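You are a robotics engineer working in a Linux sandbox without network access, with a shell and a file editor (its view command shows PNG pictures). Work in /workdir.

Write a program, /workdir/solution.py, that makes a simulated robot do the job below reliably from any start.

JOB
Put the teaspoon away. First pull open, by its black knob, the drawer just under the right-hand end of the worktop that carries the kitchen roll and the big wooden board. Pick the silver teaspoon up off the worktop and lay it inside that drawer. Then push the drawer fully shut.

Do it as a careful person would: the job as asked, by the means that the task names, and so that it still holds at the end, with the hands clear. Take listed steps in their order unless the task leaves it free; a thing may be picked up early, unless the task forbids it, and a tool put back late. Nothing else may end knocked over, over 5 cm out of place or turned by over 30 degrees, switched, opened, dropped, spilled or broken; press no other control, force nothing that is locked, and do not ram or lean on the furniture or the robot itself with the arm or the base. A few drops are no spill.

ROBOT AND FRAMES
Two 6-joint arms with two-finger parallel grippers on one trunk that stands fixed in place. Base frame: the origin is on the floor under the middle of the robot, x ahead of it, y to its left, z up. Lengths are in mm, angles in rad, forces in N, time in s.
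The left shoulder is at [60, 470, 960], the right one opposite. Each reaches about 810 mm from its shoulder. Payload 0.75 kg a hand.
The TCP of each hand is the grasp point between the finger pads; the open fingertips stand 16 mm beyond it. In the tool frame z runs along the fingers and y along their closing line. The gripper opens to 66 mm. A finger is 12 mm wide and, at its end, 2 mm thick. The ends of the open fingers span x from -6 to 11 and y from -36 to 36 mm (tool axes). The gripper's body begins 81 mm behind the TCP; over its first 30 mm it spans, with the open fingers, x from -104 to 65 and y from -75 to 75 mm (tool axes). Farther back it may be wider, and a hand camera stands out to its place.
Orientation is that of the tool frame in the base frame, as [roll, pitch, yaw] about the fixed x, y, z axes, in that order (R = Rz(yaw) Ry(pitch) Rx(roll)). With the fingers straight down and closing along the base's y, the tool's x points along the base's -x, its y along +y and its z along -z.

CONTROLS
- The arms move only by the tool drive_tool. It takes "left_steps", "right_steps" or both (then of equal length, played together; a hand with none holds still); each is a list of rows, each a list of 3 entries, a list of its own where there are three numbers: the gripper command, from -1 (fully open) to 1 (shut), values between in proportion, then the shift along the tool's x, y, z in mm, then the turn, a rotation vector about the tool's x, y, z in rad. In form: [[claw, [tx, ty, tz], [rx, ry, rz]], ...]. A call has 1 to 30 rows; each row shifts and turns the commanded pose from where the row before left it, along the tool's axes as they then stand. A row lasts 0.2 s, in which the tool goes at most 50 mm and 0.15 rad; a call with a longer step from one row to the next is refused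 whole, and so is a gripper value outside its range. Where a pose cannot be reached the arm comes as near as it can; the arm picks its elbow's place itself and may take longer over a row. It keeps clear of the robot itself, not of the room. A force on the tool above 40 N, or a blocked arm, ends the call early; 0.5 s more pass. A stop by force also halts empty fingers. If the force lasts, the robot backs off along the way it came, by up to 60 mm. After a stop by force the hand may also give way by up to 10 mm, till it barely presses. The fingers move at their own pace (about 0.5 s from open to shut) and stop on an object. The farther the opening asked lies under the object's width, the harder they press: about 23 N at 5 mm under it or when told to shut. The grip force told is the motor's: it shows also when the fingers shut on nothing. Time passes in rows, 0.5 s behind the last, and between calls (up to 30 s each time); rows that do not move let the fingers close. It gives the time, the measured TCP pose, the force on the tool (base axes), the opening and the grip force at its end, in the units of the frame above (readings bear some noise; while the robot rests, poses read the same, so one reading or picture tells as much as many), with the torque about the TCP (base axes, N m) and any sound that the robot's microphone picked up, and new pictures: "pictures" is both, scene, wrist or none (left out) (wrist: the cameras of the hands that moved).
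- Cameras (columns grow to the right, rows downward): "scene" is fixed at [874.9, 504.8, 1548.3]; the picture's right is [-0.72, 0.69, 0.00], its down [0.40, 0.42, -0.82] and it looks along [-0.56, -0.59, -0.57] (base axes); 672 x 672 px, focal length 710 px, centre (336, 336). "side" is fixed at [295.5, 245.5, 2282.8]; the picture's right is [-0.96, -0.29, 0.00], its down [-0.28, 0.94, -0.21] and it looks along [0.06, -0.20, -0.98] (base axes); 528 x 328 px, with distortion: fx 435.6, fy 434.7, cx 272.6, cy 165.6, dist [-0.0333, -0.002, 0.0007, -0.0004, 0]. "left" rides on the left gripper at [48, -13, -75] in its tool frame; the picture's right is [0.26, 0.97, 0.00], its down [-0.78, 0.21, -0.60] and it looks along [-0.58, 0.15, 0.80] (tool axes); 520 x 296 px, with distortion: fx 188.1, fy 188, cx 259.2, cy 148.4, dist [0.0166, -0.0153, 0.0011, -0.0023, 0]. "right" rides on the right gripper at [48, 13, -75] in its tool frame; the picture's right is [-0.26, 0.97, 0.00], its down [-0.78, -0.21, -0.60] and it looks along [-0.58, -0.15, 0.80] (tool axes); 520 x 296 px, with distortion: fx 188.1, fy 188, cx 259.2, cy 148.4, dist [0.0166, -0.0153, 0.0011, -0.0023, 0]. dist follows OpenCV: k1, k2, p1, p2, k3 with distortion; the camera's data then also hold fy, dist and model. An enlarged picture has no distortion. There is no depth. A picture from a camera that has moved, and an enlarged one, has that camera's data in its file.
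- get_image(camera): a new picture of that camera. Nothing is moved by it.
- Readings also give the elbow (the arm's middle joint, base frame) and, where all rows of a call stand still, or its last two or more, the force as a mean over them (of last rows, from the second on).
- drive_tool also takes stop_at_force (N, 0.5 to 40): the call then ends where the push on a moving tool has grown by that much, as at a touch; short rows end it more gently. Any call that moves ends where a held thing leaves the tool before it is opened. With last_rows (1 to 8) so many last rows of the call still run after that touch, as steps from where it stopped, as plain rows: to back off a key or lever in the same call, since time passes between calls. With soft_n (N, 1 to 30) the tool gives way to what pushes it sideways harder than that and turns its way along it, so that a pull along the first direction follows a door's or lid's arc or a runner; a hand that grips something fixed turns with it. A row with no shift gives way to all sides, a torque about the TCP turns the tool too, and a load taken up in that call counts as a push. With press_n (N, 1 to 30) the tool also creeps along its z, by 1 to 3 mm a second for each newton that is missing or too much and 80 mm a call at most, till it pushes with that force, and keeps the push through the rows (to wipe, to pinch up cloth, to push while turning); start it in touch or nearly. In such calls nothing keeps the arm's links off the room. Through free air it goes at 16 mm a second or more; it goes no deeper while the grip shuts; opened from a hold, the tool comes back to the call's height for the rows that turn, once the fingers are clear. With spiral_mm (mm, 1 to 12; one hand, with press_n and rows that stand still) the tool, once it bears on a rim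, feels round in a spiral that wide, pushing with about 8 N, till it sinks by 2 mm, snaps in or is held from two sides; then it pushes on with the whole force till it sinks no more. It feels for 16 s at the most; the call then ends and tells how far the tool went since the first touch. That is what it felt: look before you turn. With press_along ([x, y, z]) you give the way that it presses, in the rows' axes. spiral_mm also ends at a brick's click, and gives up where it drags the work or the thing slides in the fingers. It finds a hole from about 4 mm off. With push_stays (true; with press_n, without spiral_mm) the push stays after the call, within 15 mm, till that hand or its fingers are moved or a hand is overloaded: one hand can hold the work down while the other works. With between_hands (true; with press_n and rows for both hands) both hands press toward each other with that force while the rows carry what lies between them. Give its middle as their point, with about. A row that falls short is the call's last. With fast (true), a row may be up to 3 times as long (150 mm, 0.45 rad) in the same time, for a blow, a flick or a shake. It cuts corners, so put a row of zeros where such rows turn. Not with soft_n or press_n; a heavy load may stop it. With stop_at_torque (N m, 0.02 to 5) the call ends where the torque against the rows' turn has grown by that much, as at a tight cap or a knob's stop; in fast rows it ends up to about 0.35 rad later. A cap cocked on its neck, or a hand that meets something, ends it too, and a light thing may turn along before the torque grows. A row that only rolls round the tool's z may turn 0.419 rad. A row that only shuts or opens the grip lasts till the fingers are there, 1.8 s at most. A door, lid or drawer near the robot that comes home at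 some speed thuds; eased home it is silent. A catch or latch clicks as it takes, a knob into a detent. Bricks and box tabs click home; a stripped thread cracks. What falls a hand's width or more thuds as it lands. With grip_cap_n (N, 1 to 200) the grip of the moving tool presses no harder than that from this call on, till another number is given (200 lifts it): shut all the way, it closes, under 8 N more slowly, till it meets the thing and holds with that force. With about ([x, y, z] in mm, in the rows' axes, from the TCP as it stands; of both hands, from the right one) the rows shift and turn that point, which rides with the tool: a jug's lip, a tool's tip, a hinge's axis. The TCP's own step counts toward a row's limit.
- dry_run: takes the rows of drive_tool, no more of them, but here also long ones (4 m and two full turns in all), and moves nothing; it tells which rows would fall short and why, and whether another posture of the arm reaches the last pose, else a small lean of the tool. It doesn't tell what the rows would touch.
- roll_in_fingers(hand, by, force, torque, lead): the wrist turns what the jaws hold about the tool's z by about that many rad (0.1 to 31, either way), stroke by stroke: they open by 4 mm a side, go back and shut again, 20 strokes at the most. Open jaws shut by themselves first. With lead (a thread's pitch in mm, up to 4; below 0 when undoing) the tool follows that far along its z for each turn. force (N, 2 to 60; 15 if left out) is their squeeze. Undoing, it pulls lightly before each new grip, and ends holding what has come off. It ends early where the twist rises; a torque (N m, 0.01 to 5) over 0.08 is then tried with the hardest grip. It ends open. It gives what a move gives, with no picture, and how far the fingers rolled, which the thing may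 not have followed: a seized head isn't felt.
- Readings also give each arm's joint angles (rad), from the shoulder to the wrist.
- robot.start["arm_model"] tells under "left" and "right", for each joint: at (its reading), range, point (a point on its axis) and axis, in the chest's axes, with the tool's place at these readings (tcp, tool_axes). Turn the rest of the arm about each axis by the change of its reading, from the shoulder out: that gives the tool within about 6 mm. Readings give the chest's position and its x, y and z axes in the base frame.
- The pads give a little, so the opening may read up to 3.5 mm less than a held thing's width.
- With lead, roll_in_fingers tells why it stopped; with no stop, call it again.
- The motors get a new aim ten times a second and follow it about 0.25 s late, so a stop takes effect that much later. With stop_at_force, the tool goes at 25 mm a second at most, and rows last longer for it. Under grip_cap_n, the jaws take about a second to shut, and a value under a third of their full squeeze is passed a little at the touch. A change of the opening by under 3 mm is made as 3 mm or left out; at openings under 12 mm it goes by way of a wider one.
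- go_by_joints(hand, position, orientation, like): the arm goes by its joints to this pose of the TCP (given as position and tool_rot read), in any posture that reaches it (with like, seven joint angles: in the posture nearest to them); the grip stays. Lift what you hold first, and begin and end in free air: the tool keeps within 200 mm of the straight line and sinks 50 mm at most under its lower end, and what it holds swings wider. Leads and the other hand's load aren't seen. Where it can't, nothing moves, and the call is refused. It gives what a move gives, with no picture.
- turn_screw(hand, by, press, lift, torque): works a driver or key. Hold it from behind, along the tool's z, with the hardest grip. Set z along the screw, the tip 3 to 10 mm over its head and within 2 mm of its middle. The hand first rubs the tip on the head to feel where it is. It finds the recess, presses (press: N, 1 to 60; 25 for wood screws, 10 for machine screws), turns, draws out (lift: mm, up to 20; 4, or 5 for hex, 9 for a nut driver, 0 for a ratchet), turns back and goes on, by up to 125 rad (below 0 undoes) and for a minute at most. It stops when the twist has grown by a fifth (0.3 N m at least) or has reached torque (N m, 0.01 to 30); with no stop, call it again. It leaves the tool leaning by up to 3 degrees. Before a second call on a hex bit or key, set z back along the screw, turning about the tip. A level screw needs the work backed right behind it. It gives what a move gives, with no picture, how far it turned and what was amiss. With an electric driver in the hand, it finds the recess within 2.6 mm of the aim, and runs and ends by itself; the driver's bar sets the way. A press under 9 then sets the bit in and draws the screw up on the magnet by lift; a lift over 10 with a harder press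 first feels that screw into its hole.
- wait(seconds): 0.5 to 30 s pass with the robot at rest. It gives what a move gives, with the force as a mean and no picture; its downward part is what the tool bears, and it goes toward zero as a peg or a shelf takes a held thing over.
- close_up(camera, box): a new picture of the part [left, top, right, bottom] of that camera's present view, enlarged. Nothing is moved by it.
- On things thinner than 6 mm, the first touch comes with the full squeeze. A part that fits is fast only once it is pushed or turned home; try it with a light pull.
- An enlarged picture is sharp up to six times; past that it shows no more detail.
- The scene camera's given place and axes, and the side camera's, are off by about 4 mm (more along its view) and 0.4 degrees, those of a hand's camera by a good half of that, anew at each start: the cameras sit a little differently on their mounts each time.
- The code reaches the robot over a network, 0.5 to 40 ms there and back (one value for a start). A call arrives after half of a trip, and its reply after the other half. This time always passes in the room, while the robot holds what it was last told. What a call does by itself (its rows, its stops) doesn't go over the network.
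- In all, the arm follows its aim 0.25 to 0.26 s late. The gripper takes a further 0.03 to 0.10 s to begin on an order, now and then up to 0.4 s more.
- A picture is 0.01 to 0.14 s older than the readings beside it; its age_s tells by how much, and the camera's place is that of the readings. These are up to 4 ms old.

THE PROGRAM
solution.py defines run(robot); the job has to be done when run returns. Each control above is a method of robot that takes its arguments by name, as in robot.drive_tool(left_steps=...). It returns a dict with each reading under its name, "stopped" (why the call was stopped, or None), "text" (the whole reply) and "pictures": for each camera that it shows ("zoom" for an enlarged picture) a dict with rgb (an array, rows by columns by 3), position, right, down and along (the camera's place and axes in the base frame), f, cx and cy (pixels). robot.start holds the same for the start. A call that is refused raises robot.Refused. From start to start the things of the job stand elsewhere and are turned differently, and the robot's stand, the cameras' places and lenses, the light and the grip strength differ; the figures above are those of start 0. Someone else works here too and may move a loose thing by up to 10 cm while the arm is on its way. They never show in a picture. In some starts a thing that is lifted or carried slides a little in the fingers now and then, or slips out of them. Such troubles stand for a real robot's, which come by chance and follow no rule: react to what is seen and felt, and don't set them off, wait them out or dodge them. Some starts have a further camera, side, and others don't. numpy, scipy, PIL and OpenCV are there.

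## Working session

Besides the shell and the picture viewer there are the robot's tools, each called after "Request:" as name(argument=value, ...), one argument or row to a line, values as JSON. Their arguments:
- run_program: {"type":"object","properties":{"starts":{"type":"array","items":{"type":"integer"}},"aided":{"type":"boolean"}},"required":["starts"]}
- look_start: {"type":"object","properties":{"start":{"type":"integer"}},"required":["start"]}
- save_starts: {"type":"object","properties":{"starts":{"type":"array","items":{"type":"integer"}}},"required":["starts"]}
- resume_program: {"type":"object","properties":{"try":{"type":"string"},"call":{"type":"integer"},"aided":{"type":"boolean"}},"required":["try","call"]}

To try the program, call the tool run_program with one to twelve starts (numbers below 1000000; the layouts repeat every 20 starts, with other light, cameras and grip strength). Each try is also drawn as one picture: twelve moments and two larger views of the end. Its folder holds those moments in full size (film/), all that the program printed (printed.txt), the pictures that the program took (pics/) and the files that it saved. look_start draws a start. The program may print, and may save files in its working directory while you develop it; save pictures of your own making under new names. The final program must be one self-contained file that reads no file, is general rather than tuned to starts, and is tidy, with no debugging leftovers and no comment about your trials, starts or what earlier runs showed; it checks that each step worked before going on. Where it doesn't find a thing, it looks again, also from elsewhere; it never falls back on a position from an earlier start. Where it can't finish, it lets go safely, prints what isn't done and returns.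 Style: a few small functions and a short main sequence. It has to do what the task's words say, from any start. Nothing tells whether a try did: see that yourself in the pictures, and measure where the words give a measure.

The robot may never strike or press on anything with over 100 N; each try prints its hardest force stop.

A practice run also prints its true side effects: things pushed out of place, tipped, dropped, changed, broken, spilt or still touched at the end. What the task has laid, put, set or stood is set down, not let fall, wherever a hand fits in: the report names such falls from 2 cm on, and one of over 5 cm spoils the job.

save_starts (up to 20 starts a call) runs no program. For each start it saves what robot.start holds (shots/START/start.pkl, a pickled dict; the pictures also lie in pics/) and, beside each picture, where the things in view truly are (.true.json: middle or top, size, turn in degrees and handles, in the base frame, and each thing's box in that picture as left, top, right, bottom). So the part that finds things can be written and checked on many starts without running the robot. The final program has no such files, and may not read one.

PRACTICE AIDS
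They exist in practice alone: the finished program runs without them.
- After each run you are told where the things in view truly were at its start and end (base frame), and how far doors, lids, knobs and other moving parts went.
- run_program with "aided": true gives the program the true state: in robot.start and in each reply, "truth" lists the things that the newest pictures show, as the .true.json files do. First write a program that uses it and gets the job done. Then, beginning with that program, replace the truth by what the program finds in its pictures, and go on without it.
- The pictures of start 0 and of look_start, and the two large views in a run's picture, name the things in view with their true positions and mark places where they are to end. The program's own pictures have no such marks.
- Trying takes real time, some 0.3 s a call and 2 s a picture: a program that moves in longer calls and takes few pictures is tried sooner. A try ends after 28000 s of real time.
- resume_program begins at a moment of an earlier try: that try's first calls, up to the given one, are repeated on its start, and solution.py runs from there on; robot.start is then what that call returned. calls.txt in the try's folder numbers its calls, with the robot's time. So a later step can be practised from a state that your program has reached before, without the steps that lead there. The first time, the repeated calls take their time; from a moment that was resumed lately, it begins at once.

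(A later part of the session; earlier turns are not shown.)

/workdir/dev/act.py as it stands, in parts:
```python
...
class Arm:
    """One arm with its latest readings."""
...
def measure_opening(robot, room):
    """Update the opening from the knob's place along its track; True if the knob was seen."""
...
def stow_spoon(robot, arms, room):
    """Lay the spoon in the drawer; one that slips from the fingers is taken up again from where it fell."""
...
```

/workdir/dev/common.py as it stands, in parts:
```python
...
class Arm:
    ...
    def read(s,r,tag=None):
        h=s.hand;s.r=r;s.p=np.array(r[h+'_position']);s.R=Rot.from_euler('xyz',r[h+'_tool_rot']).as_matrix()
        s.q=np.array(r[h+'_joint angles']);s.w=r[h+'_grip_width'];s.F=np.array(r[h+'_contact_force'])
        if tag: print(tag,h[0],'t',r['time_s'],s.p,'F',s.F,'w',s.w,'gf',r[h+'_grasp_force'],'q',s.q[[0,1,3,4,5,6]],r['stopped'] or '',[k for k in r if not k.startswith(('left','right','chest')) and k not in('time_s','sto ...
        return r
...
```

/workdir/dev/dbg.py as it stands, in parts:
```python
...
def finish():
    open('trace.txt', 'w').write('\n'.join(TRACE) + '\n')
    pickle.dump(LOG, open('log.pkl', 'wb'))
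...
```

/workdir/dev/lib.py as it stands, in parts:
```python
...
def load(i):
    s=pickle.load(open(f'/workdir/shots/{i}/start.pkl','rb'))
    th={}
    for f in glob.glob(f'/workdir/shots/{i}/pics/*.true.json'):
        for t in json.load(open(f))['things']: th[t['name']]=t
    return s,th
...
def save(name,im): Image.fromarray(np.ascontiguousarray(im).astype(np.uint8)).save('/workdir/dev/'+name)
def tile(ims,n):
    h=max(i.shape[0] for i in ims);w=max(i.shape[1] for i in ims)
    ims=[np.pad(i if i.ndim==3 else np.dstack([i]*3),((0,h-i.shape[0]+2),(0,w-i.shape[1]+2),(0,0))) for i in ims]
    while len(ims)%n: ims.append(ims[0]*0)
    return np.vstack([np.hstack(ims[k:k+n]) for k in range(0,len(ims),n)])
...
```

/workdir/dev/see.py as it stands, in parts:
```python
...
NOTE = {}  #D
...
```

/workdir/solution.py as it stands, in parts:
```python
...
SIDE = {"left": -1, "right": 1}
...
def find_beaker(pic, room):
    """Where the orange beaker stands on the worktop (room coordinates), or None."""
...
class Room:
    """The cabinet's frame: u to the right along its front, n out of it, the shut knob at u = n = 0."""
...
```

Request:
run_program(
  starts=[378,379,380,381,382,383,384,385,386,387],
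)

```text
start 378: the program ran to its end; ended at 244 s after 133 calls; force stops 0; side effects: none; picture: runs/088_start378/film.png
truly, at the start (base frame, mm): cutlery drawer middle [710.0, -377.0, 763.0], slid to 0.0 (shut 0.0, open 410.0); teaspoon middle [598.0, -493.0, 917.0], turned 37.0 degrees
truly, at the end (base frame, mm): cutlery drawer middle [710.0, -377.0, 763.0], slid to 0.0 (shut 0.0, open 410.0); teaspoon middle [638.0, -337.0, 743.0], turned 81.0 degrees
truly, parts that move: cutlery drawer slides from 0 (shut) to 410 (open) mm: 0 at the start, 0 to 275.9 on the way, 0 at the end; cereal cupboard door turns from 0 (shut) to 100 (open) degrees: 0 at the start, 0 to 0 on the way, 0 at the end; utensil drawer slides from 0 (shut) to 410 (open) mm: 0 at the start, 0 to 0 on the way, 0 at the end

start 379: the program ran to its end; ended at 186 s after 99 calls; force stops 1, the hardest at 40 N; side effects: none; picture: runs/088_start379/film.png
truly, at the start (base frame, mm): cutlery drawer middle [710.0, -236.0, 763.0], slid to 0.0 (shut 0.0, open 410.0); teaspoon middle [598.0, -81.0, 917.0], turned 28.0 degrees
truly, at the end (base frame, mm): cutlery drawer middle [710.0, -236.0, 763.0], slid to 0.0 (shut 0.0, open 410.0); teaspoon middle [628.0, -254.0, 743.0], turned 43.0 degrees
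truly, parts that move: cutlery drawer slides from 0 (shut) to 410 (open) mm: 0 at the start, 0 to 277.2 on the way, 0 at the end; cereal cupboard door turns from 0 (shut) to 100 (open) degrees: 0 at the start, 0 to 0 on the way, 0 at the end; utensil drawer slides from 0 (shut) to 410 (open) mm: 0 at the start, 0 to 0 on the way, 0 at the end

start 380: the program ran to its end; ended at 184 s after 98 calls; force stops 1, the hardest at 40 N; side effects: none; picture: runs/088_start380/film.png
truly, at the start (base frame, mm): cutlery drawer middle [745.0, -271.0, 763.0], slid to 0.0 (shut 0.0, open 410.0); teaspoon middle [598.0, -169.0, 917.0], turned 12.0 degrees; toddler beaker middle [525.0, -355.0, 953.0], turned -135.0 degrees
truly, at the end (base frame, mm): cutlery drawer middle [745.0, -271.0, 763.0], slid to 0.0 (shut 0.0, open 410.0); teaspoon middle [627.0, -267.0, 743.0], turned 55.0 degrees; toddler beaker middle [525.0, -355.0, 953.0], turned -135.0 degrees
truly, parts that move: cutlery drawer slides from 0 (shut) to 410 (open) mm: 0 at the start, 0 to 276 on the way, 0 at the end; cereal cupboard door turns from 0 (shut) to 100 (open) degrees: 0 at the start, 0 to 0 on the way, 0 at the end

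start 381: the program ran to its end; ended at 188 s after 101 calls; force stops 1, the hardest at 50 N; side effects: none; picture: runs/088_start381/film.png
truly, at the start (base frame, mm): cutlery drawer middle [745.0, -272.0, 763.0], slid to 0.0 (shut 0.0, open 410.0); teaspoon middle [634.0, -160.0, 917.0], turned -109.0 degrees; magnetic planner middle [-40.0, -988.0, 1070.0], turned 135.0 degrees
truly, at the end (base frame, mm): cutlery drawer middle [745.0, -272.0, 763.0], slid to -0.0 (shut 0.0, open 410.0); teaspoon middle [653.0, -287.0, 743.0], turned -139.0 degrees; toddler beaker middle [524.0, -354.0, 953.0], turned -135.0 degrees; magnetic planner middle [-40.0, -988.0, 1070.0], turned 135.0 degrees
truly, parts that move: cutlery drawer slides from 0 (shut) to 410 (open) mm: 0 at the start, 0 to 275.3 on the way, -0 at the end; cereal cupboard door turns from 0 (shut) to 100 (open) degrees: 0 at the start, 0 to 0 on the way, 0 at the end

start 382: the program ran to its end; ended at 418 s after 217 calls; force stops 2, the hardest at 44 N; side effects: none; picture: runs/088_start382/film.png
truly, at the start (base frame, mm): cutlery drawer middle [781.0, -519.0, 763.0], slid to 0.0 (shut 0.0, open 410.0); teaspoon middle [671.0, -483.0, 917.0], turned 118.0 degrees
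truly, at the end (base frame, mm): cutlery drawer middle [781.0, -519.0, 763.0], slid to 0.0 (shut 0.0, open 410.0); teaspoon middle [662.0, -531.0, 743.0], turned 63.0 degrees; coffee pod middle [162.0, 940.0, 939.0], turned -135.0 degrees; coffee pod middle [212.0, 990.0, 939.0], turned -135.0 degrees; toddler beaker middle [588.0, -684.0, 953.0], turned -135.0 degrees
truly, parts that move: cutlery drawer slides from 0 (shut) to 410 (open) mm: 0 at the start, 0 to 290 on the way, 0 at the end; cereal cupboard door turns from 0 (shut) to 100 (open) degrees: 0 at the start, 0 to 0 on the way, 0 at the end; utensil drawer slides from 0 (shut) to 410 (open) mm: 0 at the start, 0 to 0 on the way, 0 at the end

start 383: the program ran to its end; ended at 249 s after 137 calls; force stops 2, the hardest at 48 N; side effects: none; picture: runs/088_start383/film.png
truly, at the start (base frame, mm): cutlery drawer middle [710.0, -165.0, 763.0], slid to 0.0 (shut 0.0, open 410.0); teaspoon middle [628.0, -199.0, 917.0], turned -14.0 degrees; magnetic planner middle [-76.0, -882.0, 1070.0], turned 135.0 degrees
truly, at the end (base frame, mm): cutlery drawer middle [710.0, -165.0, 763.0], slid to -0.0 (shut 0.0, open 410.0); teaspoon middle [678.0, -141.0, 743.0], turned 25.0 degrees; magnetic planner middle [-76.0, -882.0, 1070.0], turned 135.0 degrees
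truly, parts that move: cutlery drawer slides from 0 (shut) to 410 (open) mm: 0 at the start, 0 to 277.1 on the way, -0 at the end; cereal cupboard door turns from 0 (shut) to 100 (open) degrees: 0 at the start, 0 to 0 on the way, 0 at the end; utensil drawer slides from 0 (shut) to 410 (open) mm: 0 at the start, 0 to 0 on the way, 0 at the end

start 384: the program ran to its end; ended at 71 s after 42 calls; force stops 0; side effects: none; picture: runs/088_start384/film.png
truly, at the start (base frame, mm): cutlery drawer middle [769.0, 35.0, 763.0], slid to 0.0 (shut 0.0, open 410.0); teaspoon middle [806.0, 102.0, 917.0], turned -113.0 degrees
truly, at the end (base frame, mm): cutlery drawer middle [622.0, 35.0, 763.0], slid to 147.1 (shut 0.0, open 410.0); teaspoon middle [806.0, 102.0, 917.0], turned -113.0 degrees
truly, parts that move: cutlery drawer slides from 0 (shut) to 410 (open) mm: 0 at the start, 0 to 147.1 on the way, 147.1 at the end; cereal cupboard door turns from 0 (shut) to 100 (open) degrees: 0 at the start, 0 to 0 on the way, 0 at the end
Not done: opening the drawer, laying the spoon in the drawer, shutting the drawer (the drawer did not open far enough).

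start 385: the program ran to its end; ended at 217 s after 122 calls; force stops 1, the hardest at 42 N; side effects: none; picture: runs/088_start385/film.png
truly, at the start (base frame, mm): cutlery drawer middle [710.0, -236.0, 763.0], slid to 0.0 (shut 0.0, open 410.0); teaspoon middle [612.0, -203.0, 917.0], turned -77.0 degrees; magnetic planner middle [-75.0, -952.0, 1070.0], turned 135.0 degrees
truly, at the end (base frame, mm): cutlery drawer middle [710.0, -236.0, 763.0], slid to 0.0 (shut 0.0, open 410.0); teaspoon middle [590.0, -298.0, 743.0], turned 26.0 degrees; toddler beaker middle [508.0, -339.0, 953.0], turned -135.0 degrees; magnetic planner middle [-75.0, -952.0, 1070.0], turned 135.0 degrees
truly, parts that move: cutlery drawer slides from 0 (shut) to 410 (open) mm: 0 at the start, 0 to 278.8 on the way, 0 at the end; cereal cupboard door turns from 0 (shut) to 100 (open) degrees: 0 at the start, 0 to 0 on the way, 0 at the end

start 386: the program ran to its end; ended at 199 s after 103 calls; force stops 1, the hardest at 40 N; side effects: none; picture: runs/088_start386/film.png
truly, at the start (base frame, mm): cutlery drawer middle [710.0, -236.0, 763.0], slid to 0.0 (shut 0.0, open 410.0); teaspoon middle [607.0, -92.0, 917.0], turned 160.0 degrees; magnetic planner middle [-75.0, -952.0, 1070.0], turned 135.0 degrees
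truly, at the end (base frame, mm): cutlery drawer middle [710.0, -236.0, 763.0], slid to 0.0 (shut 0.0, open 410.0); teaspoon middle [672.0, -211.0, 743.0], turned -129.0 degrees; magnetic planner middle [-75.0, -952.0, 1070.0], turned 135.0 degrees
truly, parts that move: cutlery drawer slides from 0 (shut) to 410 (open) mm: 0 at the start, 0 to 277.4 on the way, 0 at the end; cereal cupboard door turns from 0 (shut) to 100 (open) degrees: 0 at the start, 0 to 0 on the way, 0 at the end; utensil drawer slides from 0 (shut) to 410 (open) mm: 0 at the start, 0 to 0 on the way, 0 at the end

start 387: the program ran to its end; ended at 158 s after 85 calls; force stops 0; side effects: none; picture: runs/088_start387/film.png
truly, at the start (base frame, mm): cutlery drawer middle [781.0, -378.0, 763.0], slid to 0.0 (shut 0.0, open 410.0); teaspoon middle [679.0, -245.0, 917.0], turned 170.0 degrees; magnetic planner middle [-5.0, -1094.0, 1070.0], turned 135.0 degrees
truly, at the end (base frame, mm): cutlery drawer middle [781.0, -378.0, 763.0], slid to 0.0 (shut 0.0, open 410.0); teaspoon middle [676.0, -378.0, 743.0], turned -145.0 degrees; toddler beaker middle [556.0, -457.0, 953.0], turned -135.0 degrees
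truly, parts that move: cutlery drawer slides from 0 (shut) to 410 (open) mm: 0 at the start, 0 to 273.3 on the way, 0 at the end; cereal cupboard door turns from 0 (shut) to 100 (open) degrees: 0 at the start, 0 to 0 on the way, 0 at the end
```

View /workdir/runs/087_start377/film.png

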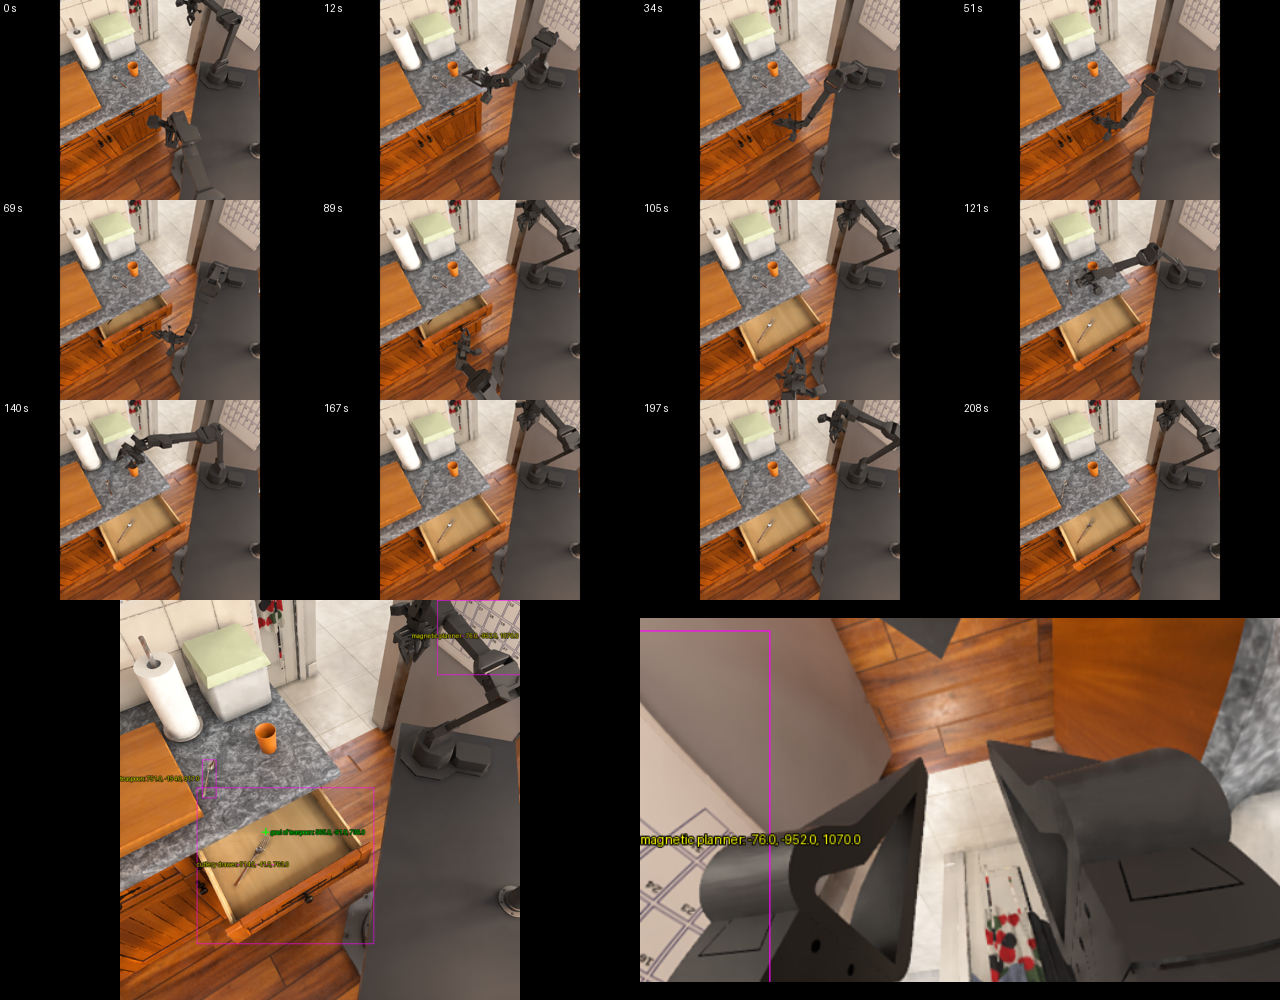

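View /workdir/runs/088_start382/film.png

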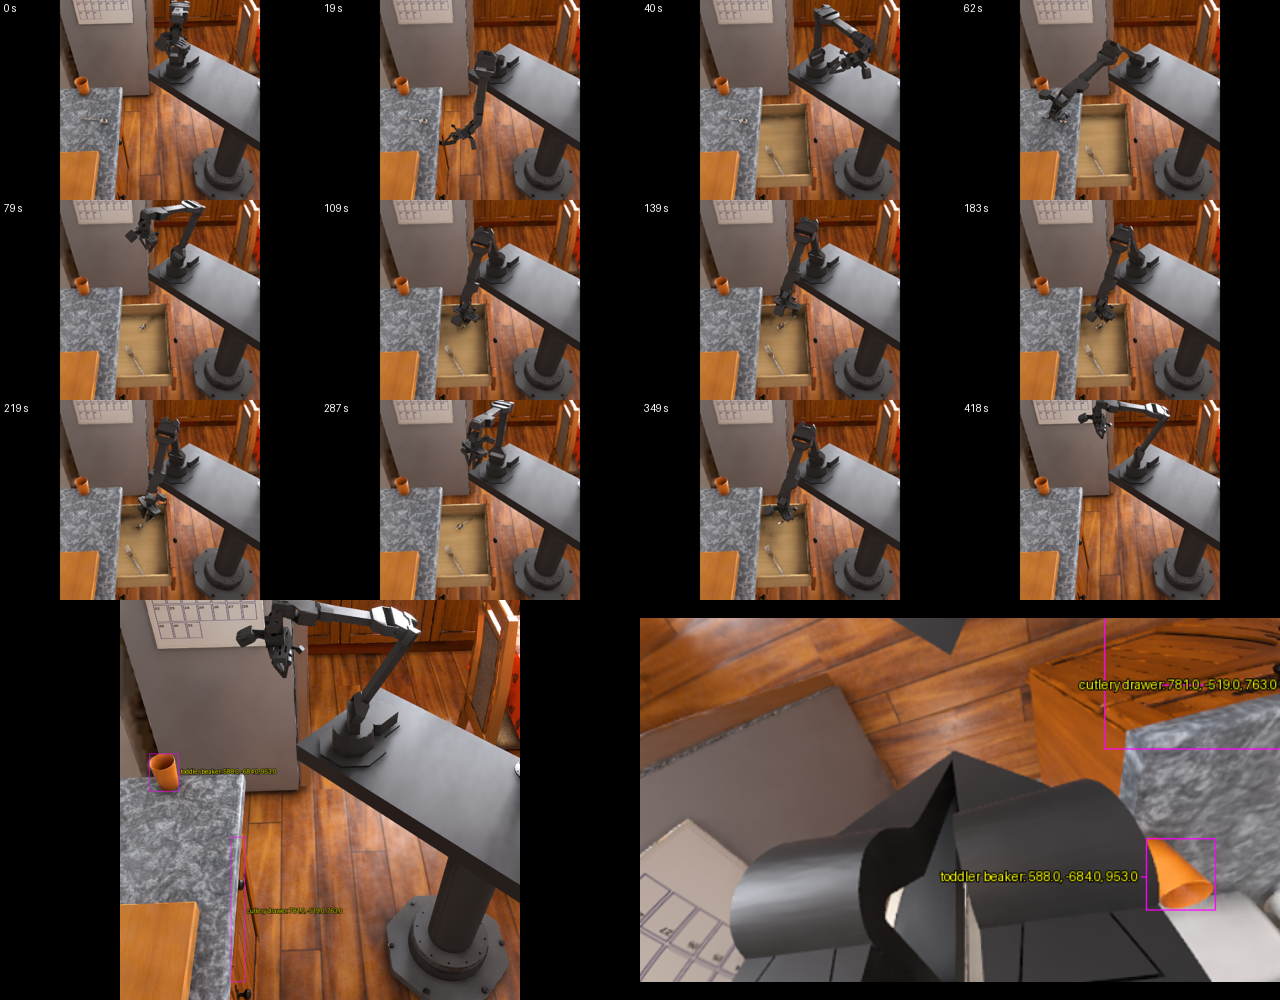

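```bash
cd /workdir && ls runs/087_start377 runs/087_start377/pics | head -70 | tr '\n' ' '; echo; for r in 087_start377 088_start382; do awk '{printf "%s:%s%s ", $1,$2,substr($4,1,1)}' runs/$r/calls.txt; echo; echo; done
```

```text
runs/087_start377: calls.txt film film.png pics printed.txt solution.py  runs/087_start377/pics: 000_left.json 000_left.png 000_right.json 000_right.png 000_scene.json 000_scene.png 000_side.json 000_side.png 007_scene.json 007_scene.png 008_zoom.json 008_zoom.png 013_right.json 013_right.png 014_right.json 014_right.png 016_right.json 016_right.png 017_right.json 017_right.png 018_right.json 018_right.png 019_right.json 019_right.png 028_right.json 028_right.png 029_right.json 029_right.png 030_right.json 030_right.png 031_right.json 031_right.png 033_right.json 033_right.png 034_right.json 034_right.png 042_right.json 042_right.png 044_right.json 044_right.png 045_right.json 045_right.png 046_right.json 046_right.png 048_right.json 048_right.png 063_zoom.json 063_zoom.png 068_left.json 068_left.png 069_left.json 069_left.png 071_left.json 071_left.png 081_zoom.json 081_zoom.png 082_zoom.json 082_zoom.png 083_zoom.json 083_zoom.png 084_scene.json 
1:1.1d 2:2.3d 3:4.0g 4:5.8g 5:7.1g 6:7.1g 7:7.2c 8:10.4g 9:12.5g 10:16.0d 11:16.7d 12:20.4d 13:21.8d 14:23.4d 15:24.3d 16:25.2d 17:27.8d 18:28.9d 19:30.4d 20:31.6d 21:32.7d 22:33.6d 23:34.7d 24:36.4d 25:38.3d 26:39.6d 27:40.8d 28:41.7d 29:44.5d 30:45.4d 31:46.9d 32:47.8d 33:48.9d 34:49.8d 35:50.9d 36:52.6d 37:54.7d 38:56.1d 39:57.3d 40:59.6d 41:60.6d 42:62.2d 43:63.1d 44:64.2d 45:66.1d 46:67.0d 47:68.7d 48:72.4d 49:74.5g 50:76.5g 51:76.5c 52:79.3g 53:82.1g 54:85.6d 55:86.3d 56:89.4d 57:90.6d 58:92.9d 59:94.4d 60:97.7d 61:99.8d 62:101.6d 63:105.1d 64:107.8g 65:107.8c 66:107.8c 67:107.8c 68:107.9g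 69:107.9c 70:114.3g 71:116.2g 72:117.8d 73:119.8d 74:119.8c 75:121.1d 76:121.2c 77:122.0d 78:124.1d 79:124.8d 80:126.2d 81:127.6d 82:129.6g 83:131.1g 84:131.1c 85:131.2c 86:131.3g 87:131.3c 88:137.7g 89:139.7g 90:141.2d 91:142.7d 92:142.7c 93:144.0d 94:144.0c 95:145.2d 96:146.0d 97:148.8d 98:150.5d 99:151.7d 100:152.4d 101:154.2d 102:156.5d 103:157.3d 104:158.6d 105:160.1d 106:162.0g 107:163.4g 108:163.4c 109:163.4c 110:163.6g 111:163.6c 112:165.1c 113:166.6c 114:168.1c 115:173.0g 116:174.5g 117:174.5g 118:174.5c 119:176.0c 120:177.6c 121:179.2c 122:182.2g 123:183.6g 124:183.6g 125:183.7c 126:187.5g 127:187.5c 128:189.1c 129:190.6c 130:192.2c 131:197.1g 132:198.6g 133:198.6g 134:198.6c 135:200.2c 136:201.7c 137:203.2c 138:206.2g 139:207.6g 140:207.6g 141:207.6c 

1:0.8d 2:1.5d 3:3.1g 4:4.6g 5:6.2g 6:6.2g 7:6.3c 8:9.3g 9:11.3g 10:14.9d 11:15.6d 12:18.9d 13:20.1d 14:21.0d 15:22.2d 16:24.8d 17:26.2d 18:27.8d 19:28.7d 20:33.4d 21:34.4d 22:36.1d 23:39.6d 24:41.8g 25:43.7g 26:43.7c 27:43.8c 28:43.8c 29:43.8g 30:43.9c 31:50.9g 32:52.2d 33:53.8d 34:53.8c 35:55.3d 36:55.3c 37:56.8d 38:59.3d 39:61.0d 40:62.3d 41:63.0d 42:64.1d 43:65.1d 44:66.4d 45:67.3d 46:71.5d 47:72.9d 48:74.2d 49:76.0d 50:78.5g 51:80.0g 52:80.0c 53:80.0c 54:91.0g 55:92.2d 56:96.7d 57:96.7c 58:98.0d 59:98.1c 60:99.3d 61:100.1d 62:102.4d 63:104.2d 64:105.9d 65:107.6d 66:108.5d 67:109.3d 68:111.1d 69:115.8d 70:116.5d 71:117.9d 72:119.0d 73:120.9g 74:121.0c 75:121.0c 76:132.0g 77:133.1d 78:137.7d 79:137.7c 80:139.2d 81:139.2c 82:140.5d 83:141.4d 84:143.7d 85:145.5d 86:147.2d 87:148.9d 88:149.9d 89:150.6d 90:152.4d 91:157.2d 92:157.9d 93:159.2d 94:160.4d 95:162.3g 96:162.3c 97:162.3c 98:173.5g 99:174.8d 100:179.4d 101:179.4c 102:180.7d 103:180.7c 104:182.0d 105:182.9d 106:184.8d 107:185.9d 108:186.6d 109:188.4d 110:192.9d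 111:193.7d 112:195.0d 113:195.9d 114:197.8g 115:197.8c 116:197.9c 117:208.0g 118:210.6g 119:211.9d 120:216.8d 121:216.8c 122:218.1d 123:218.1c 124:219.4d 125:220.3d 126:224.2d 127:227.4d 128:228.1d 129:232.7d 130:233.5d 131:234.8d 132:235.9d 133:238.5g 134:240.0g 135:240.0c 136:240.0c 137:251.2g 138:252.3d 139:256.9d 140:256.9c 141:258.4d 142:258.4c 143:259.6d 144:260.6d 145:262.3d 146:263.3d 147:264.0d 148:265.4d 149:269.9d 150:270.6d 151:272.0d 152:272.9d 153:274.8g 154:274.8c 155:274.8c 156:286.8g 157:288.1d 158:292.7d 159:292.7c 160:294.2d 161:294.2c 162:295.8d 163:300.1d 164:303.5d 165:305.2d 166:306.1d 167:306.9d 168:308.6d 169:313.2d 170:313.9d 171:315.2d 172:316.4d 173:319.1g 174:319.1c 175:319.1c 176:330.6g 177:331.7d 178:336.2d 179:336.3c 180:337.5d 181:337.6c 182:338.8d 183:341.4d 184:343.1d 185:344.8d 186:345.8d 187:346.5d 188:347.6d 189:348.8d 190:350.1d 191:353.3d 192:354.4d 193:355.1d 194:355.9d 195:356.8d 196:359.9d 197:361.6d 198:363.4d 199:368.6d 200:370.5d 201:372.5g 202:372.5c 203:372.6c 204:381.5g 205:383.7g 206:387.2d 207:387.9d 208:389.7d 209:395.0d 210:401.6d 211:406.9d 212:409.0d 213:410.8d 214:414.5d 215:416.7g 216:418.1g 217:418.2c 
```

```bash
cd /workdir && ls runs/088_start382/pics/*.png | xargs -n1 basename | tr '\n' ' '; echo; ls runs/087_start377/pics/*.png | xargs -n1 basename | tr '\n' ' ' | cut -c400-; cat dev/mk6.sh; cat dev/build.py; sed -n '/^def run/,$p' dev/act.py
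```

```text
000_left.png 000_right.png 000_scene.png 000_side.png 007_scene.png 008_zoom.png 013_right.png 014_right.png 016_right.png 017_right.png 018_right.png 032_zoom.png 033_zoom.png 034_zoom.png 035_scene.png 036_zoom.png 040_right.png 041_zoom.png 042_right.png 043_zoom.png 064_zoom.png 065_zoom.png 069_right.png 071_zoom.png 072_right.png 073_zoom.png 091_zoom.png 092_zoom.png 096_right.png 097_zoom.png 098_right.png 100_zoom.png 117_zoom.png 118_zoom.png 122_right.png 123_zoom.png 124_right.png 125_zoom.png 139_zoom.png 140_zoom.png 145_right.png 146_zoom.png 147_right.png 148_zoom.png 162_zoom.png 163_zoom.png 167_right.png 168_zoom.png 169_right.png 170_zoom.png 183_zoom.png 184_zoom.png 188_right.png 189_zoom.png 190_right.png 191_zoom.png 205_zoom.png 206_zoom.png 210_right.png 211_zoom.png 212_right.png 213_zoom.png 236_zoom.png 237_zoom.png 241_right.png 253_zoom.png 
3_zoom.png 084_scene.png 085_zoom.png 090_right.png 091_zoom.png 092_right.png 094_zoom.png 103_zoom.png 104_zoom.png 105_scene.png 106_zoom.png 111_right.png 112_zoom.png 113_right.png 114_zoom.png 130_zoom.png 131_zoom.png 132_side.png 133_zoom.png 134_zoom.png 135_zoom.png 137_zoom.png 140_right.png 141_zoom.png 142_zoom.png 144_zoom.png 145_zoom.png 148_scene.png 149_zoom.png 150_side.png 151_zoom.png 152_zoom.png 153_zoom.png 154_zoom.png 158_right.png 159_zoom.png 160_zoom.png 161_zoom.png 162_zoom.png 166_scene.png 167_zoom.png 
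cd /workdir/dev && python3 build.py && sed -e '/    PLAN/{r p6.txt' -e 'd}' x6.py >> ../solution.py
import sys,re
see=open('see.py').read();plan=open('plan.py').read();act=open('act.py').read()
plan=plan.replace('import numpy as np\n','').replace('from see import *\n','')
s=see+plan+act
if 'final' in sys.argv: s=''.join(l for l in s.splitlines(True) if not l.rstrip().endswith('#D'))
else: s+='\n\n'+open('dbg.py').read()
open('../solution.py','w').write(s)
def run(robot):
    arms = {hand: Arm(robot, hand) for hand in SIDE}
    to_do = ["opening the drawer", "laying the spoon in the drawer", "shutting the drawer"]
    try:
        room = survey(robot, arms)
        for step in (open_drawer, stow_spoon, shut_drawer):
            step(robot, arms, room)
            to_do.pop(0)
    except (Stuck, robot.Refused) as reason:
        print(f"Not done: {', '.join(to_do)} ({reason}).")
    finally:  #D
        finish()  #D
```

```bash
cd /workdir/dev && cat > t50.py <<'E'
from lib import *
def L(r,n): return np.array(Image.open(f'/workdir/runs/{r}/pics/{n}.png').convert('RGB'))
ims=[]
for n in ('064_zoom','091_zoom','117_zoom','139_zoom','162_zoom','183_zoom','205_zoom','236_zoom'):
    ims.append(cv2.resize(L('088_start382',n),(318,318),interpolation=cv2.INTER_AREA))
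a=tile(ims,4)
ims=[cv2.resize(L('088_start382',n),(424,241),interpolation=cv2.INTER_AREA) for n in ('072_right','098_right','124_right','147_right','169_right','190_right')]
b=tile(ims,3)
save('a.png',np.vstack([a[:,:1278],b[:,:1278]]))
E
python3 t50.py; cat x6.py | head -40; cat p6.txt
```

```text
def run(robot):
    arm = Arm(robot, 'right'); arm.claw = 1.0
    n = np.array([-0.7071, 0.7071, 0]); u = np.cross(UP, n); axes = np.c_[u, n, UP]
    base, p, R = shoulder(arm.hand), arm.p, arm.R
    knob = p + R @ FINGERTIP - FRONT * n
    w0 = p - HAND * R[:, 2]; L = np.linalg.norm(knob - w0)
    def pose(waist, lift, lead, draw=0, down=0):
        w = base + turned(lift * unit(np.cross(w0 - base, UP))) @ (w0 - base) - draw * outward('right', w0)
        d = knob - w; s = -d @ n - np.sqrt(L * L - d @ d + (d @ n) ** 2)
        a, b = unit(knob - w0), unit(d + s * n)
        turn = frame(unit(np.cross(n, b)), b) @ frame(unit(np.cross(n, a)), a).T if ROLL else turned(np.cross(a, b))
        Q = turn @ R
        Q = turned(-lead * Q[:, 1]) @ turned(down * unit(np.cross(UP, Q[:, 2]))) @ Q
        swing = turned(waist * UP)
        return base + swing @ (w + HAND * Q[:, 2] - base), swing @ Q
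    def rep(tag):
        r = arm.reply
        d = [t['now'] for t in r.get('truth') or [] if t['name'] == 'cutlery drawer']
        q = np.array(r['right_joint angles'])[[0, 1, 3, 4, 5, 6]]
        print(tag, 'd', *d, ((arm.p - p) @ axes).round(), 'F', (np.array(r['right_contact_force']) @ axes).round(), 'M', (np.array(r['right_wrist_torque']) @ axes).round(1), arm.width, 'q', q, 'e', (joints('right', *last)[0] - q).round(2), r.get('heard', ''), (r.get('stopped') or '')[25:70])
        return arm.stopped or d[0] > 15
    last = (p, R)
    def go(*states, **kw):
        nonlocal last
        poses = [pose(*s) for s in states]
        arm.play(poses, start=last, **kw); last = poses[-1]
        return rep(str(np.round(states[-1], 2)))
    rep('start')
    PLAN
    import re
    def truth(): return [t['now'] for t in arm.reply.get('truth') or [] if t['name'] == 'cutlery drawer'][0]
    def attempt(w1, w2, top, rows, k, lead=0):
        nonlocal last
        states = [(w1 * i / 3, 0, 0) for i in (1, 2, 3, 3)] + [(w1 + (w2 - w1) * i / rows, top * i / rows, lead, -1 - k * top * i / rows) for i in range(1, rows + 1)]
        try: arm.play([pose(*s) for s in states], fast=True)
        except robot.Refused as e: return 'refused'
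        f = re.search(r'at (\d+) N', arm.stopped or '')
        out = '%.0f%s%s%s' % (truth(), 'c' * arm.clicked, '@' + f.group(1) if f else 'B' if arm.stopped else '', '' if holds_knob(arm) else 'X')
        if truth() > 15: arm.move(p + 30 * n, R, step=10)
        arm.move(p + 3 * n, R, step=10); arm.grip(45); arm.move(p + 8 * n, R, step=10); arm.move(p + 3 * n, R, step=10); arm.press(-n, 5, 5); arm.grip(0)
        return out
    for v in VARIANTS:
        print(v, *[attempt(*v) for _ in range(2)])
ROLL = False
VARIANTS = [(0.11, 0.2, 0.16, 2, -40), (0.11, 0.24, 0.12, 1, 0), (0.11, 0.13, 0.12, 1, -100), (0.11, 0.22, 0.08, 1, -300), (0.11, 0.36, 0.2, 2, 0), (0.11, 0.13, 0.14, 1, 0)]
```

View /workdir/dev/a.png

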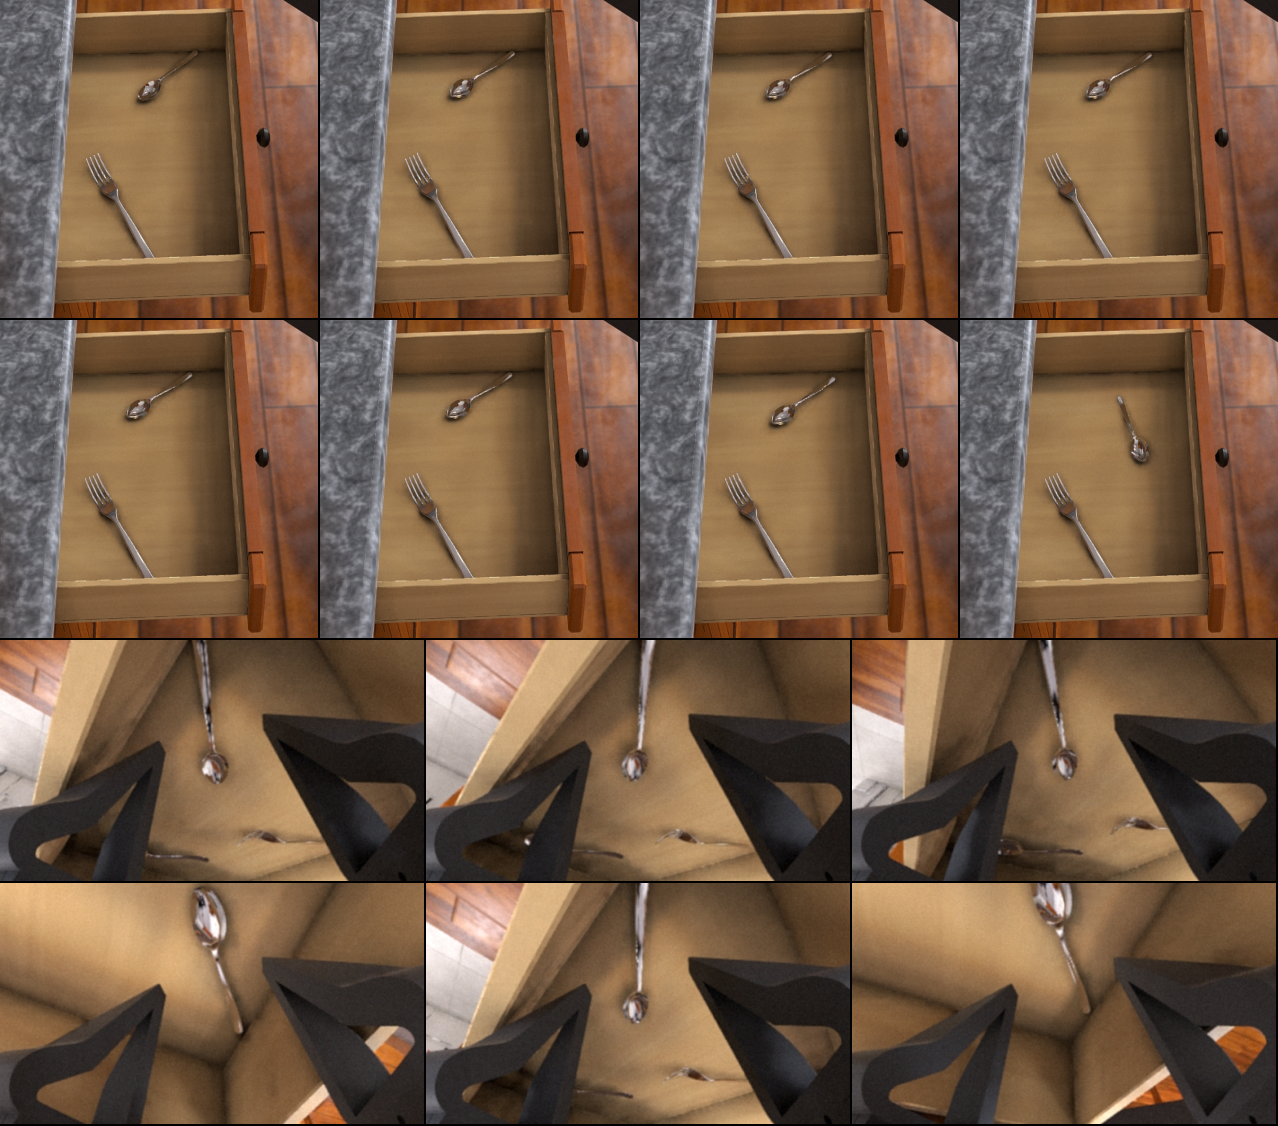

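```bash
cd /workdir/dev && cat x7.py; grep -n "def stow_spoon" -A36 act.py; grep -n "def close_on_spoon" -A22 act.py
```

```text
def run(robot):
    import re
    arm = Arm(robot, 'right'); arm.claw = 1.0
    n = np.array([-0.7071, 0.7071, 0]); room = Room(np.zeros(3), n)
    p, R = arm.p, arm.R
    def truth(): return [t['now'] for t in arm.reply.get('truth') or [] if t['name'] == 'cutlery drawer'][0]
    def flick2(w1, *rows):
        base, p, R = shoulder(arm.hand), arm.p, arm.R
        knob, out = p + R @ FINGERTIP - FRONT * room.n, outward(arm.hand, p)
        sideways = np.cross(out, room.n)[2]
        def pose(waist, wrist, inward):
            swing, bend = turned(waist * sideways * UP), turned(-wrist * abs(sideways) * R[:, 1])
            return base + swing @ (knob + bend @ (p - knob) - inward * out - base), swing @ bend @ R
        ok = [w for w in np.arange(-0.2, 0, 0.01) if joints(arm.hand, *pose(0, w, 0))[0][1] < HIGH[1] - 0.015]
        lean = [pose(w1 * min(1, row / 3), min(ok, default=0) * row / 5, 0) for row in range(1, 6)]
        w = arm.width; arm.play(lean); NOTE['lean'] = '(w%.0f F%s %.2f)' % (w, (np.array(arm.reply['right_contact_force']) @ room.axes).round().astype(int), min(ok, default=0))
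        if not arm.stopped:
            arm.play([pose(*r) for r in rows], start=lean[-1], fast=True)
    def attempt(*v):
        try: flick2(*v)
        except robot.Refused as e: return 'refused'
        f = re.search(r'at (\d+) N', arm.stopped or '')
        row = re.search(r'row (\d+)', arm.stopped or ''); row = 'r' + row.group(1) + ':' if row else ''
        out = NOTE['lean'] + row + '%.0f%s%s' % (truth(), '@' + f.group(1) if f else 'B' if arm.stopped else '', '' if holds_knob(arm) else 'X')
        if arm.stopped and holds_knob(arm) and (arm.p - p) @ n > 6:
            follow_through(arm, room); out += '>%.0f' % truth()
        if truth() > 15: arm.move(p + 30 * n, R, step=10)
        arm.move(p + 3 * n, R, step=10); arm.grip(45); arm.move(p + 12 * n, R, step=10); arm.move(p + 5 * n, R, step=10); arm.move(p + 3 * n, R, step=10); arm.press(-n, 5, 5); arm.grip(0)
        return out
    for v in VARIANTS:
        print(v, *[attempt(*v) for _ in range(5)])
A, B = (0.1, 0, 0), (0.12, 0.2, 16.6)
VARIANTS = [(0.085, (0.16, 0.15, 25), (0.22, 0.25, 45)), (0.085, A, (0.12, 0.2, 13), (0.2, 0.3, 50)), (0.06, (0.14, 0.12, 22), (0.22, 0.25, 50))]
428:def stow_spoon(robot, arms, room):
429-    """Lay the spoon in the drawer; one that slips from the fingers is taken up again from where it fell."""
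430-    best, other = room.camera, max(fixed_cameras(robot), key=lambda camera: camera != room.camera)
431-    nearer = min(SIDE, key=lambda hand: np.linalg.norm(room.place(60, -130, TOP) - shoulder(hand)))
432-    before, fallen, failed, trouble = drawer_views(robot, room), None, [], "I cannot find the spoon"
433-    cameras = (best, best, other, nearer, best, other, nearer, best)
434-    cameras = CAMS or cameras  #D
435-    if BEFORE: before = BEFORE; fallen = spoon_in_drawer(robot, room, before)  #D
436-    for camera in cameras:
437-        found = fallen or see_spoon(robot, arms, room, camera)
438-        if not found:
439-            continue
440-        failed = [(middle, axes) for middle, axes in failed if np.linalg.norm(middle - found[0]) < 25]
441-        if FLIP and not failed: failed.append((found[0], plan_grasp(room, *found, [])[1]))  #D
442-        plan, trouble = plan_grasp(room, *found, [axes for _, axes in failed]), "the spoon is out of reach"
443-        if not plan:
444-            continue
445-        say('grasp', NOTE['grasp'], 'view %.2f' % (plan[1][2] @ SIGHT))  #D
446-        hand, R, along, direction = plan
447-        lifted = pick_spoon(arms[hand], *found, R, along)
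448-        laid = lifted and lay_spoon(arms[hand], room, direction)
449-        trouble = None if lifted and room.in_gap(arms[hand].p) else "I could not bring the spoon into the drawer"
450-        let_go(arms[hand])
451-        fallen = spoon_in_drawer(robot, room, before)
452-        if laid and fallen:
453-            return
454-        failed.append((found[0], R))
455-    if fallen:
456-        print("Not done: setting the spoon down. It slipped and fell into the drawer, and I cannot take it up again.")
457-    elif trouble:
458-        raise Stuck(trouble)
459-    else:
460-        print("The spoon left the fingers over the drawer and is not on the worktop, but I cannot see it inside.")
461-
462-
463-def run(robot):
464-    arms = {hand: Arm(robot, hand) for hand in SIDE}
374:def close_on_spoon(arm, middle, yaw, R, along):
375-    """Home in on the handle with the hand camera, touch down around it and close."""
376-    for back, reach in ((75, 45), (45, 18)):
377-        arm.move(on_handle(middle, yaw, along, R, back) + whole_view(R), R, step=12, pictures="wrist")
378-        found = look_at_spoon(arm, middle, yaw, reach)
379-        if not found:
380-            return
381-        middle, yaw = found
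382-    grasp = on_handle(middle, yaw, along, R)
383-    arm.settle(grasp + 22 * UP, R, width=32)
384-    if arm.touch_down(grasp[2]):
385-        say('down', ((grasp - arm.p) @ arm.R + SPOON_IN_HAND).round(1))  #D
386-        arm.move(arm.p + R[:, 2] * 13 * abs(R[2, 1]), width=0)  # the lower finger of a tilted hand stays down
387-        arm.grip(0)
388-        arm.has_spoon = arm.width > 0.7
389-
390-
391-def pick_spoon(arm, middle, yaw, R, along):
392-    """Take the spoon and lift it, or else go back the way the hand came; True if the spoon is held."""
393-    far = on_handle(middle, yaw, along, R, way_down(middle))
394-    arm.swing(*raised(arm.hand, far, R))
395-    arm.move(far, R, width=66)
396-    close_on_spoon(arm, middle, yaw, R, along)
```

```bash
cd /workdir/dev && cat ../runs/088_start382/pics/033_zoom.json | head -c 600; echo; cat > mk8.py <<'E'
import sys,json,base64,subprocess
run,names,knob=sys.argv[1],sys.argv[2].split(','),sys.argv[3]
subprocess.run(['python3','build.py'])
pics=[(json.load(open(f'/workdir/runs/{run}/pics/{n}.json')),base64.b64encode(open(f'/workdir/runs/{run}/pics/{n}.png','rb').read()).decode()) for n in names if n]
open('../solution.py','a').write(f'''
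PICS = {pics!r}
def run(robot):
    global BEFORE
    import base64
    def un(meta, data):
        pic = {{k: np.array(v) if isinstance(v, list) else v for k, v in meta.items()}}
        pic['rgb'] = cv2.imdecode(np.frombuffer(base64.b64decode(data), np.uint8), 1)[..., ::-1].copy()
        return pic
    robot.start['pictures'] = {{c: robot.get_image(camera=c)['pictures'][c] for c in ('scene', 'side')}}
    BEFORE = [un(*p) for p in PICS] or None
    arms = {{hand: Arm(robot, hand) for hand in SIDE}}
    for arm in arms.values(): arm.parking = -0.8
    room = Room(np.array([{knob}, 785.]), np.array([-0.7071, 0.7071, 0])); room.camera = 'scene'; room.opening = 280
    NOTE['room'] = room
    try:
        measure_opening(robot, room)
        room.beaker = find_beaker(robot.start['pictures']['side'], room)
        stow_spoon(robot, arms, room)
    except Stuck as e: print(e)
    finally: finish()
''')
E
python3 mk8.py 088_start382 033_zoom,034_zoom 628,-366; grep -n "def __init__" -A4 act.py; grep -n "def note" -A9 act.py
```

```text
{"position": [1056.4, 322.1, 1962.0], "right": [-0.6762, 0.7367, 0.0], "down": [0.5411, 0.4967, -0.6787], "along": [-0.5, -0.4589, -0.7345], "f": 1957.6, "cx": 441.1, "cy": -6.6, "age_s": 0.032}
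12:    def __init__(self, robot, hand):
13-        self.robot, self.hand, self.claw, self.has_spoon, self.parking = robot, hand, -1.0, False, None
14-        self.note(robot.start)
15-
16-    def note(self, reply):
16:    def note(self, reply):
17-        self.p = np.array(reply[self.hand + "_position"])
18-        self.R = Rotation.from_euler("xyz", reply[self.hand + "_tool_rot"]).as_matrix()
19-        self.width, self.stopped = reply[self.hand + "_grip_width"], reply.get("stopped")
20-        self.picture, self.clicked = reply.get("pictures", {}).get(self.hand), "click" in str(reply.get("heard"))
21-        self.has_spoon &= "left the tool" not in str(self.stopped)
22-        self.reply = reply  #D
23-        trace(self)  #D
24-
25-    def play(self, poses, start=None, **options):
```

Request:
resume_program(
  try="088_start382",
  call=51,
  aided=true,
)

```text
start 382: the program ran to its end; ended at 298 s after 117 calls; force stops 2, the hardest at 42 N; side effects: none; picture: runs/089_start382/film.png
truly, at the start (base frame, mm): cutlery drawer middle [781.0, -519.0, 763.0], slid to 0.0 (shut 0.0, open 410.0); teaspoon middle [671.0, -483.0, 917.0], turned 118.0 degrees
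truly, at the end (base frame, mm): cutlery drawer middle [591.0, -330.0, 763.0], slid to 267.8 (shut 0.0, open 410.0); teaspoon middle [470.0, -310.0, 743.0], turned 64.0 degrees; far1 drawer top [642.0, -380.0, 736.0], turned -135.0 degrees; coffee pod middle [162.0, 940.0, 939.0], turned -135.0 degrees; coffee pod middle [212.0, 990.0, 939.0], turned -135.0 degrees; toddler beaker middle [588.0, -684.0, 953.0], turned -135.0 degrees
truly, parts that move: cutlery drawer slides from 0 (shut) to 410 (open) mm: 0 at the start, 0 to 290 on the way, 267.8 at the end; cereal cupboard door turns from 0 (shut) to 100 (open) degrees: 0 at the start, 0 to 0 on the way, 0 at the end
```

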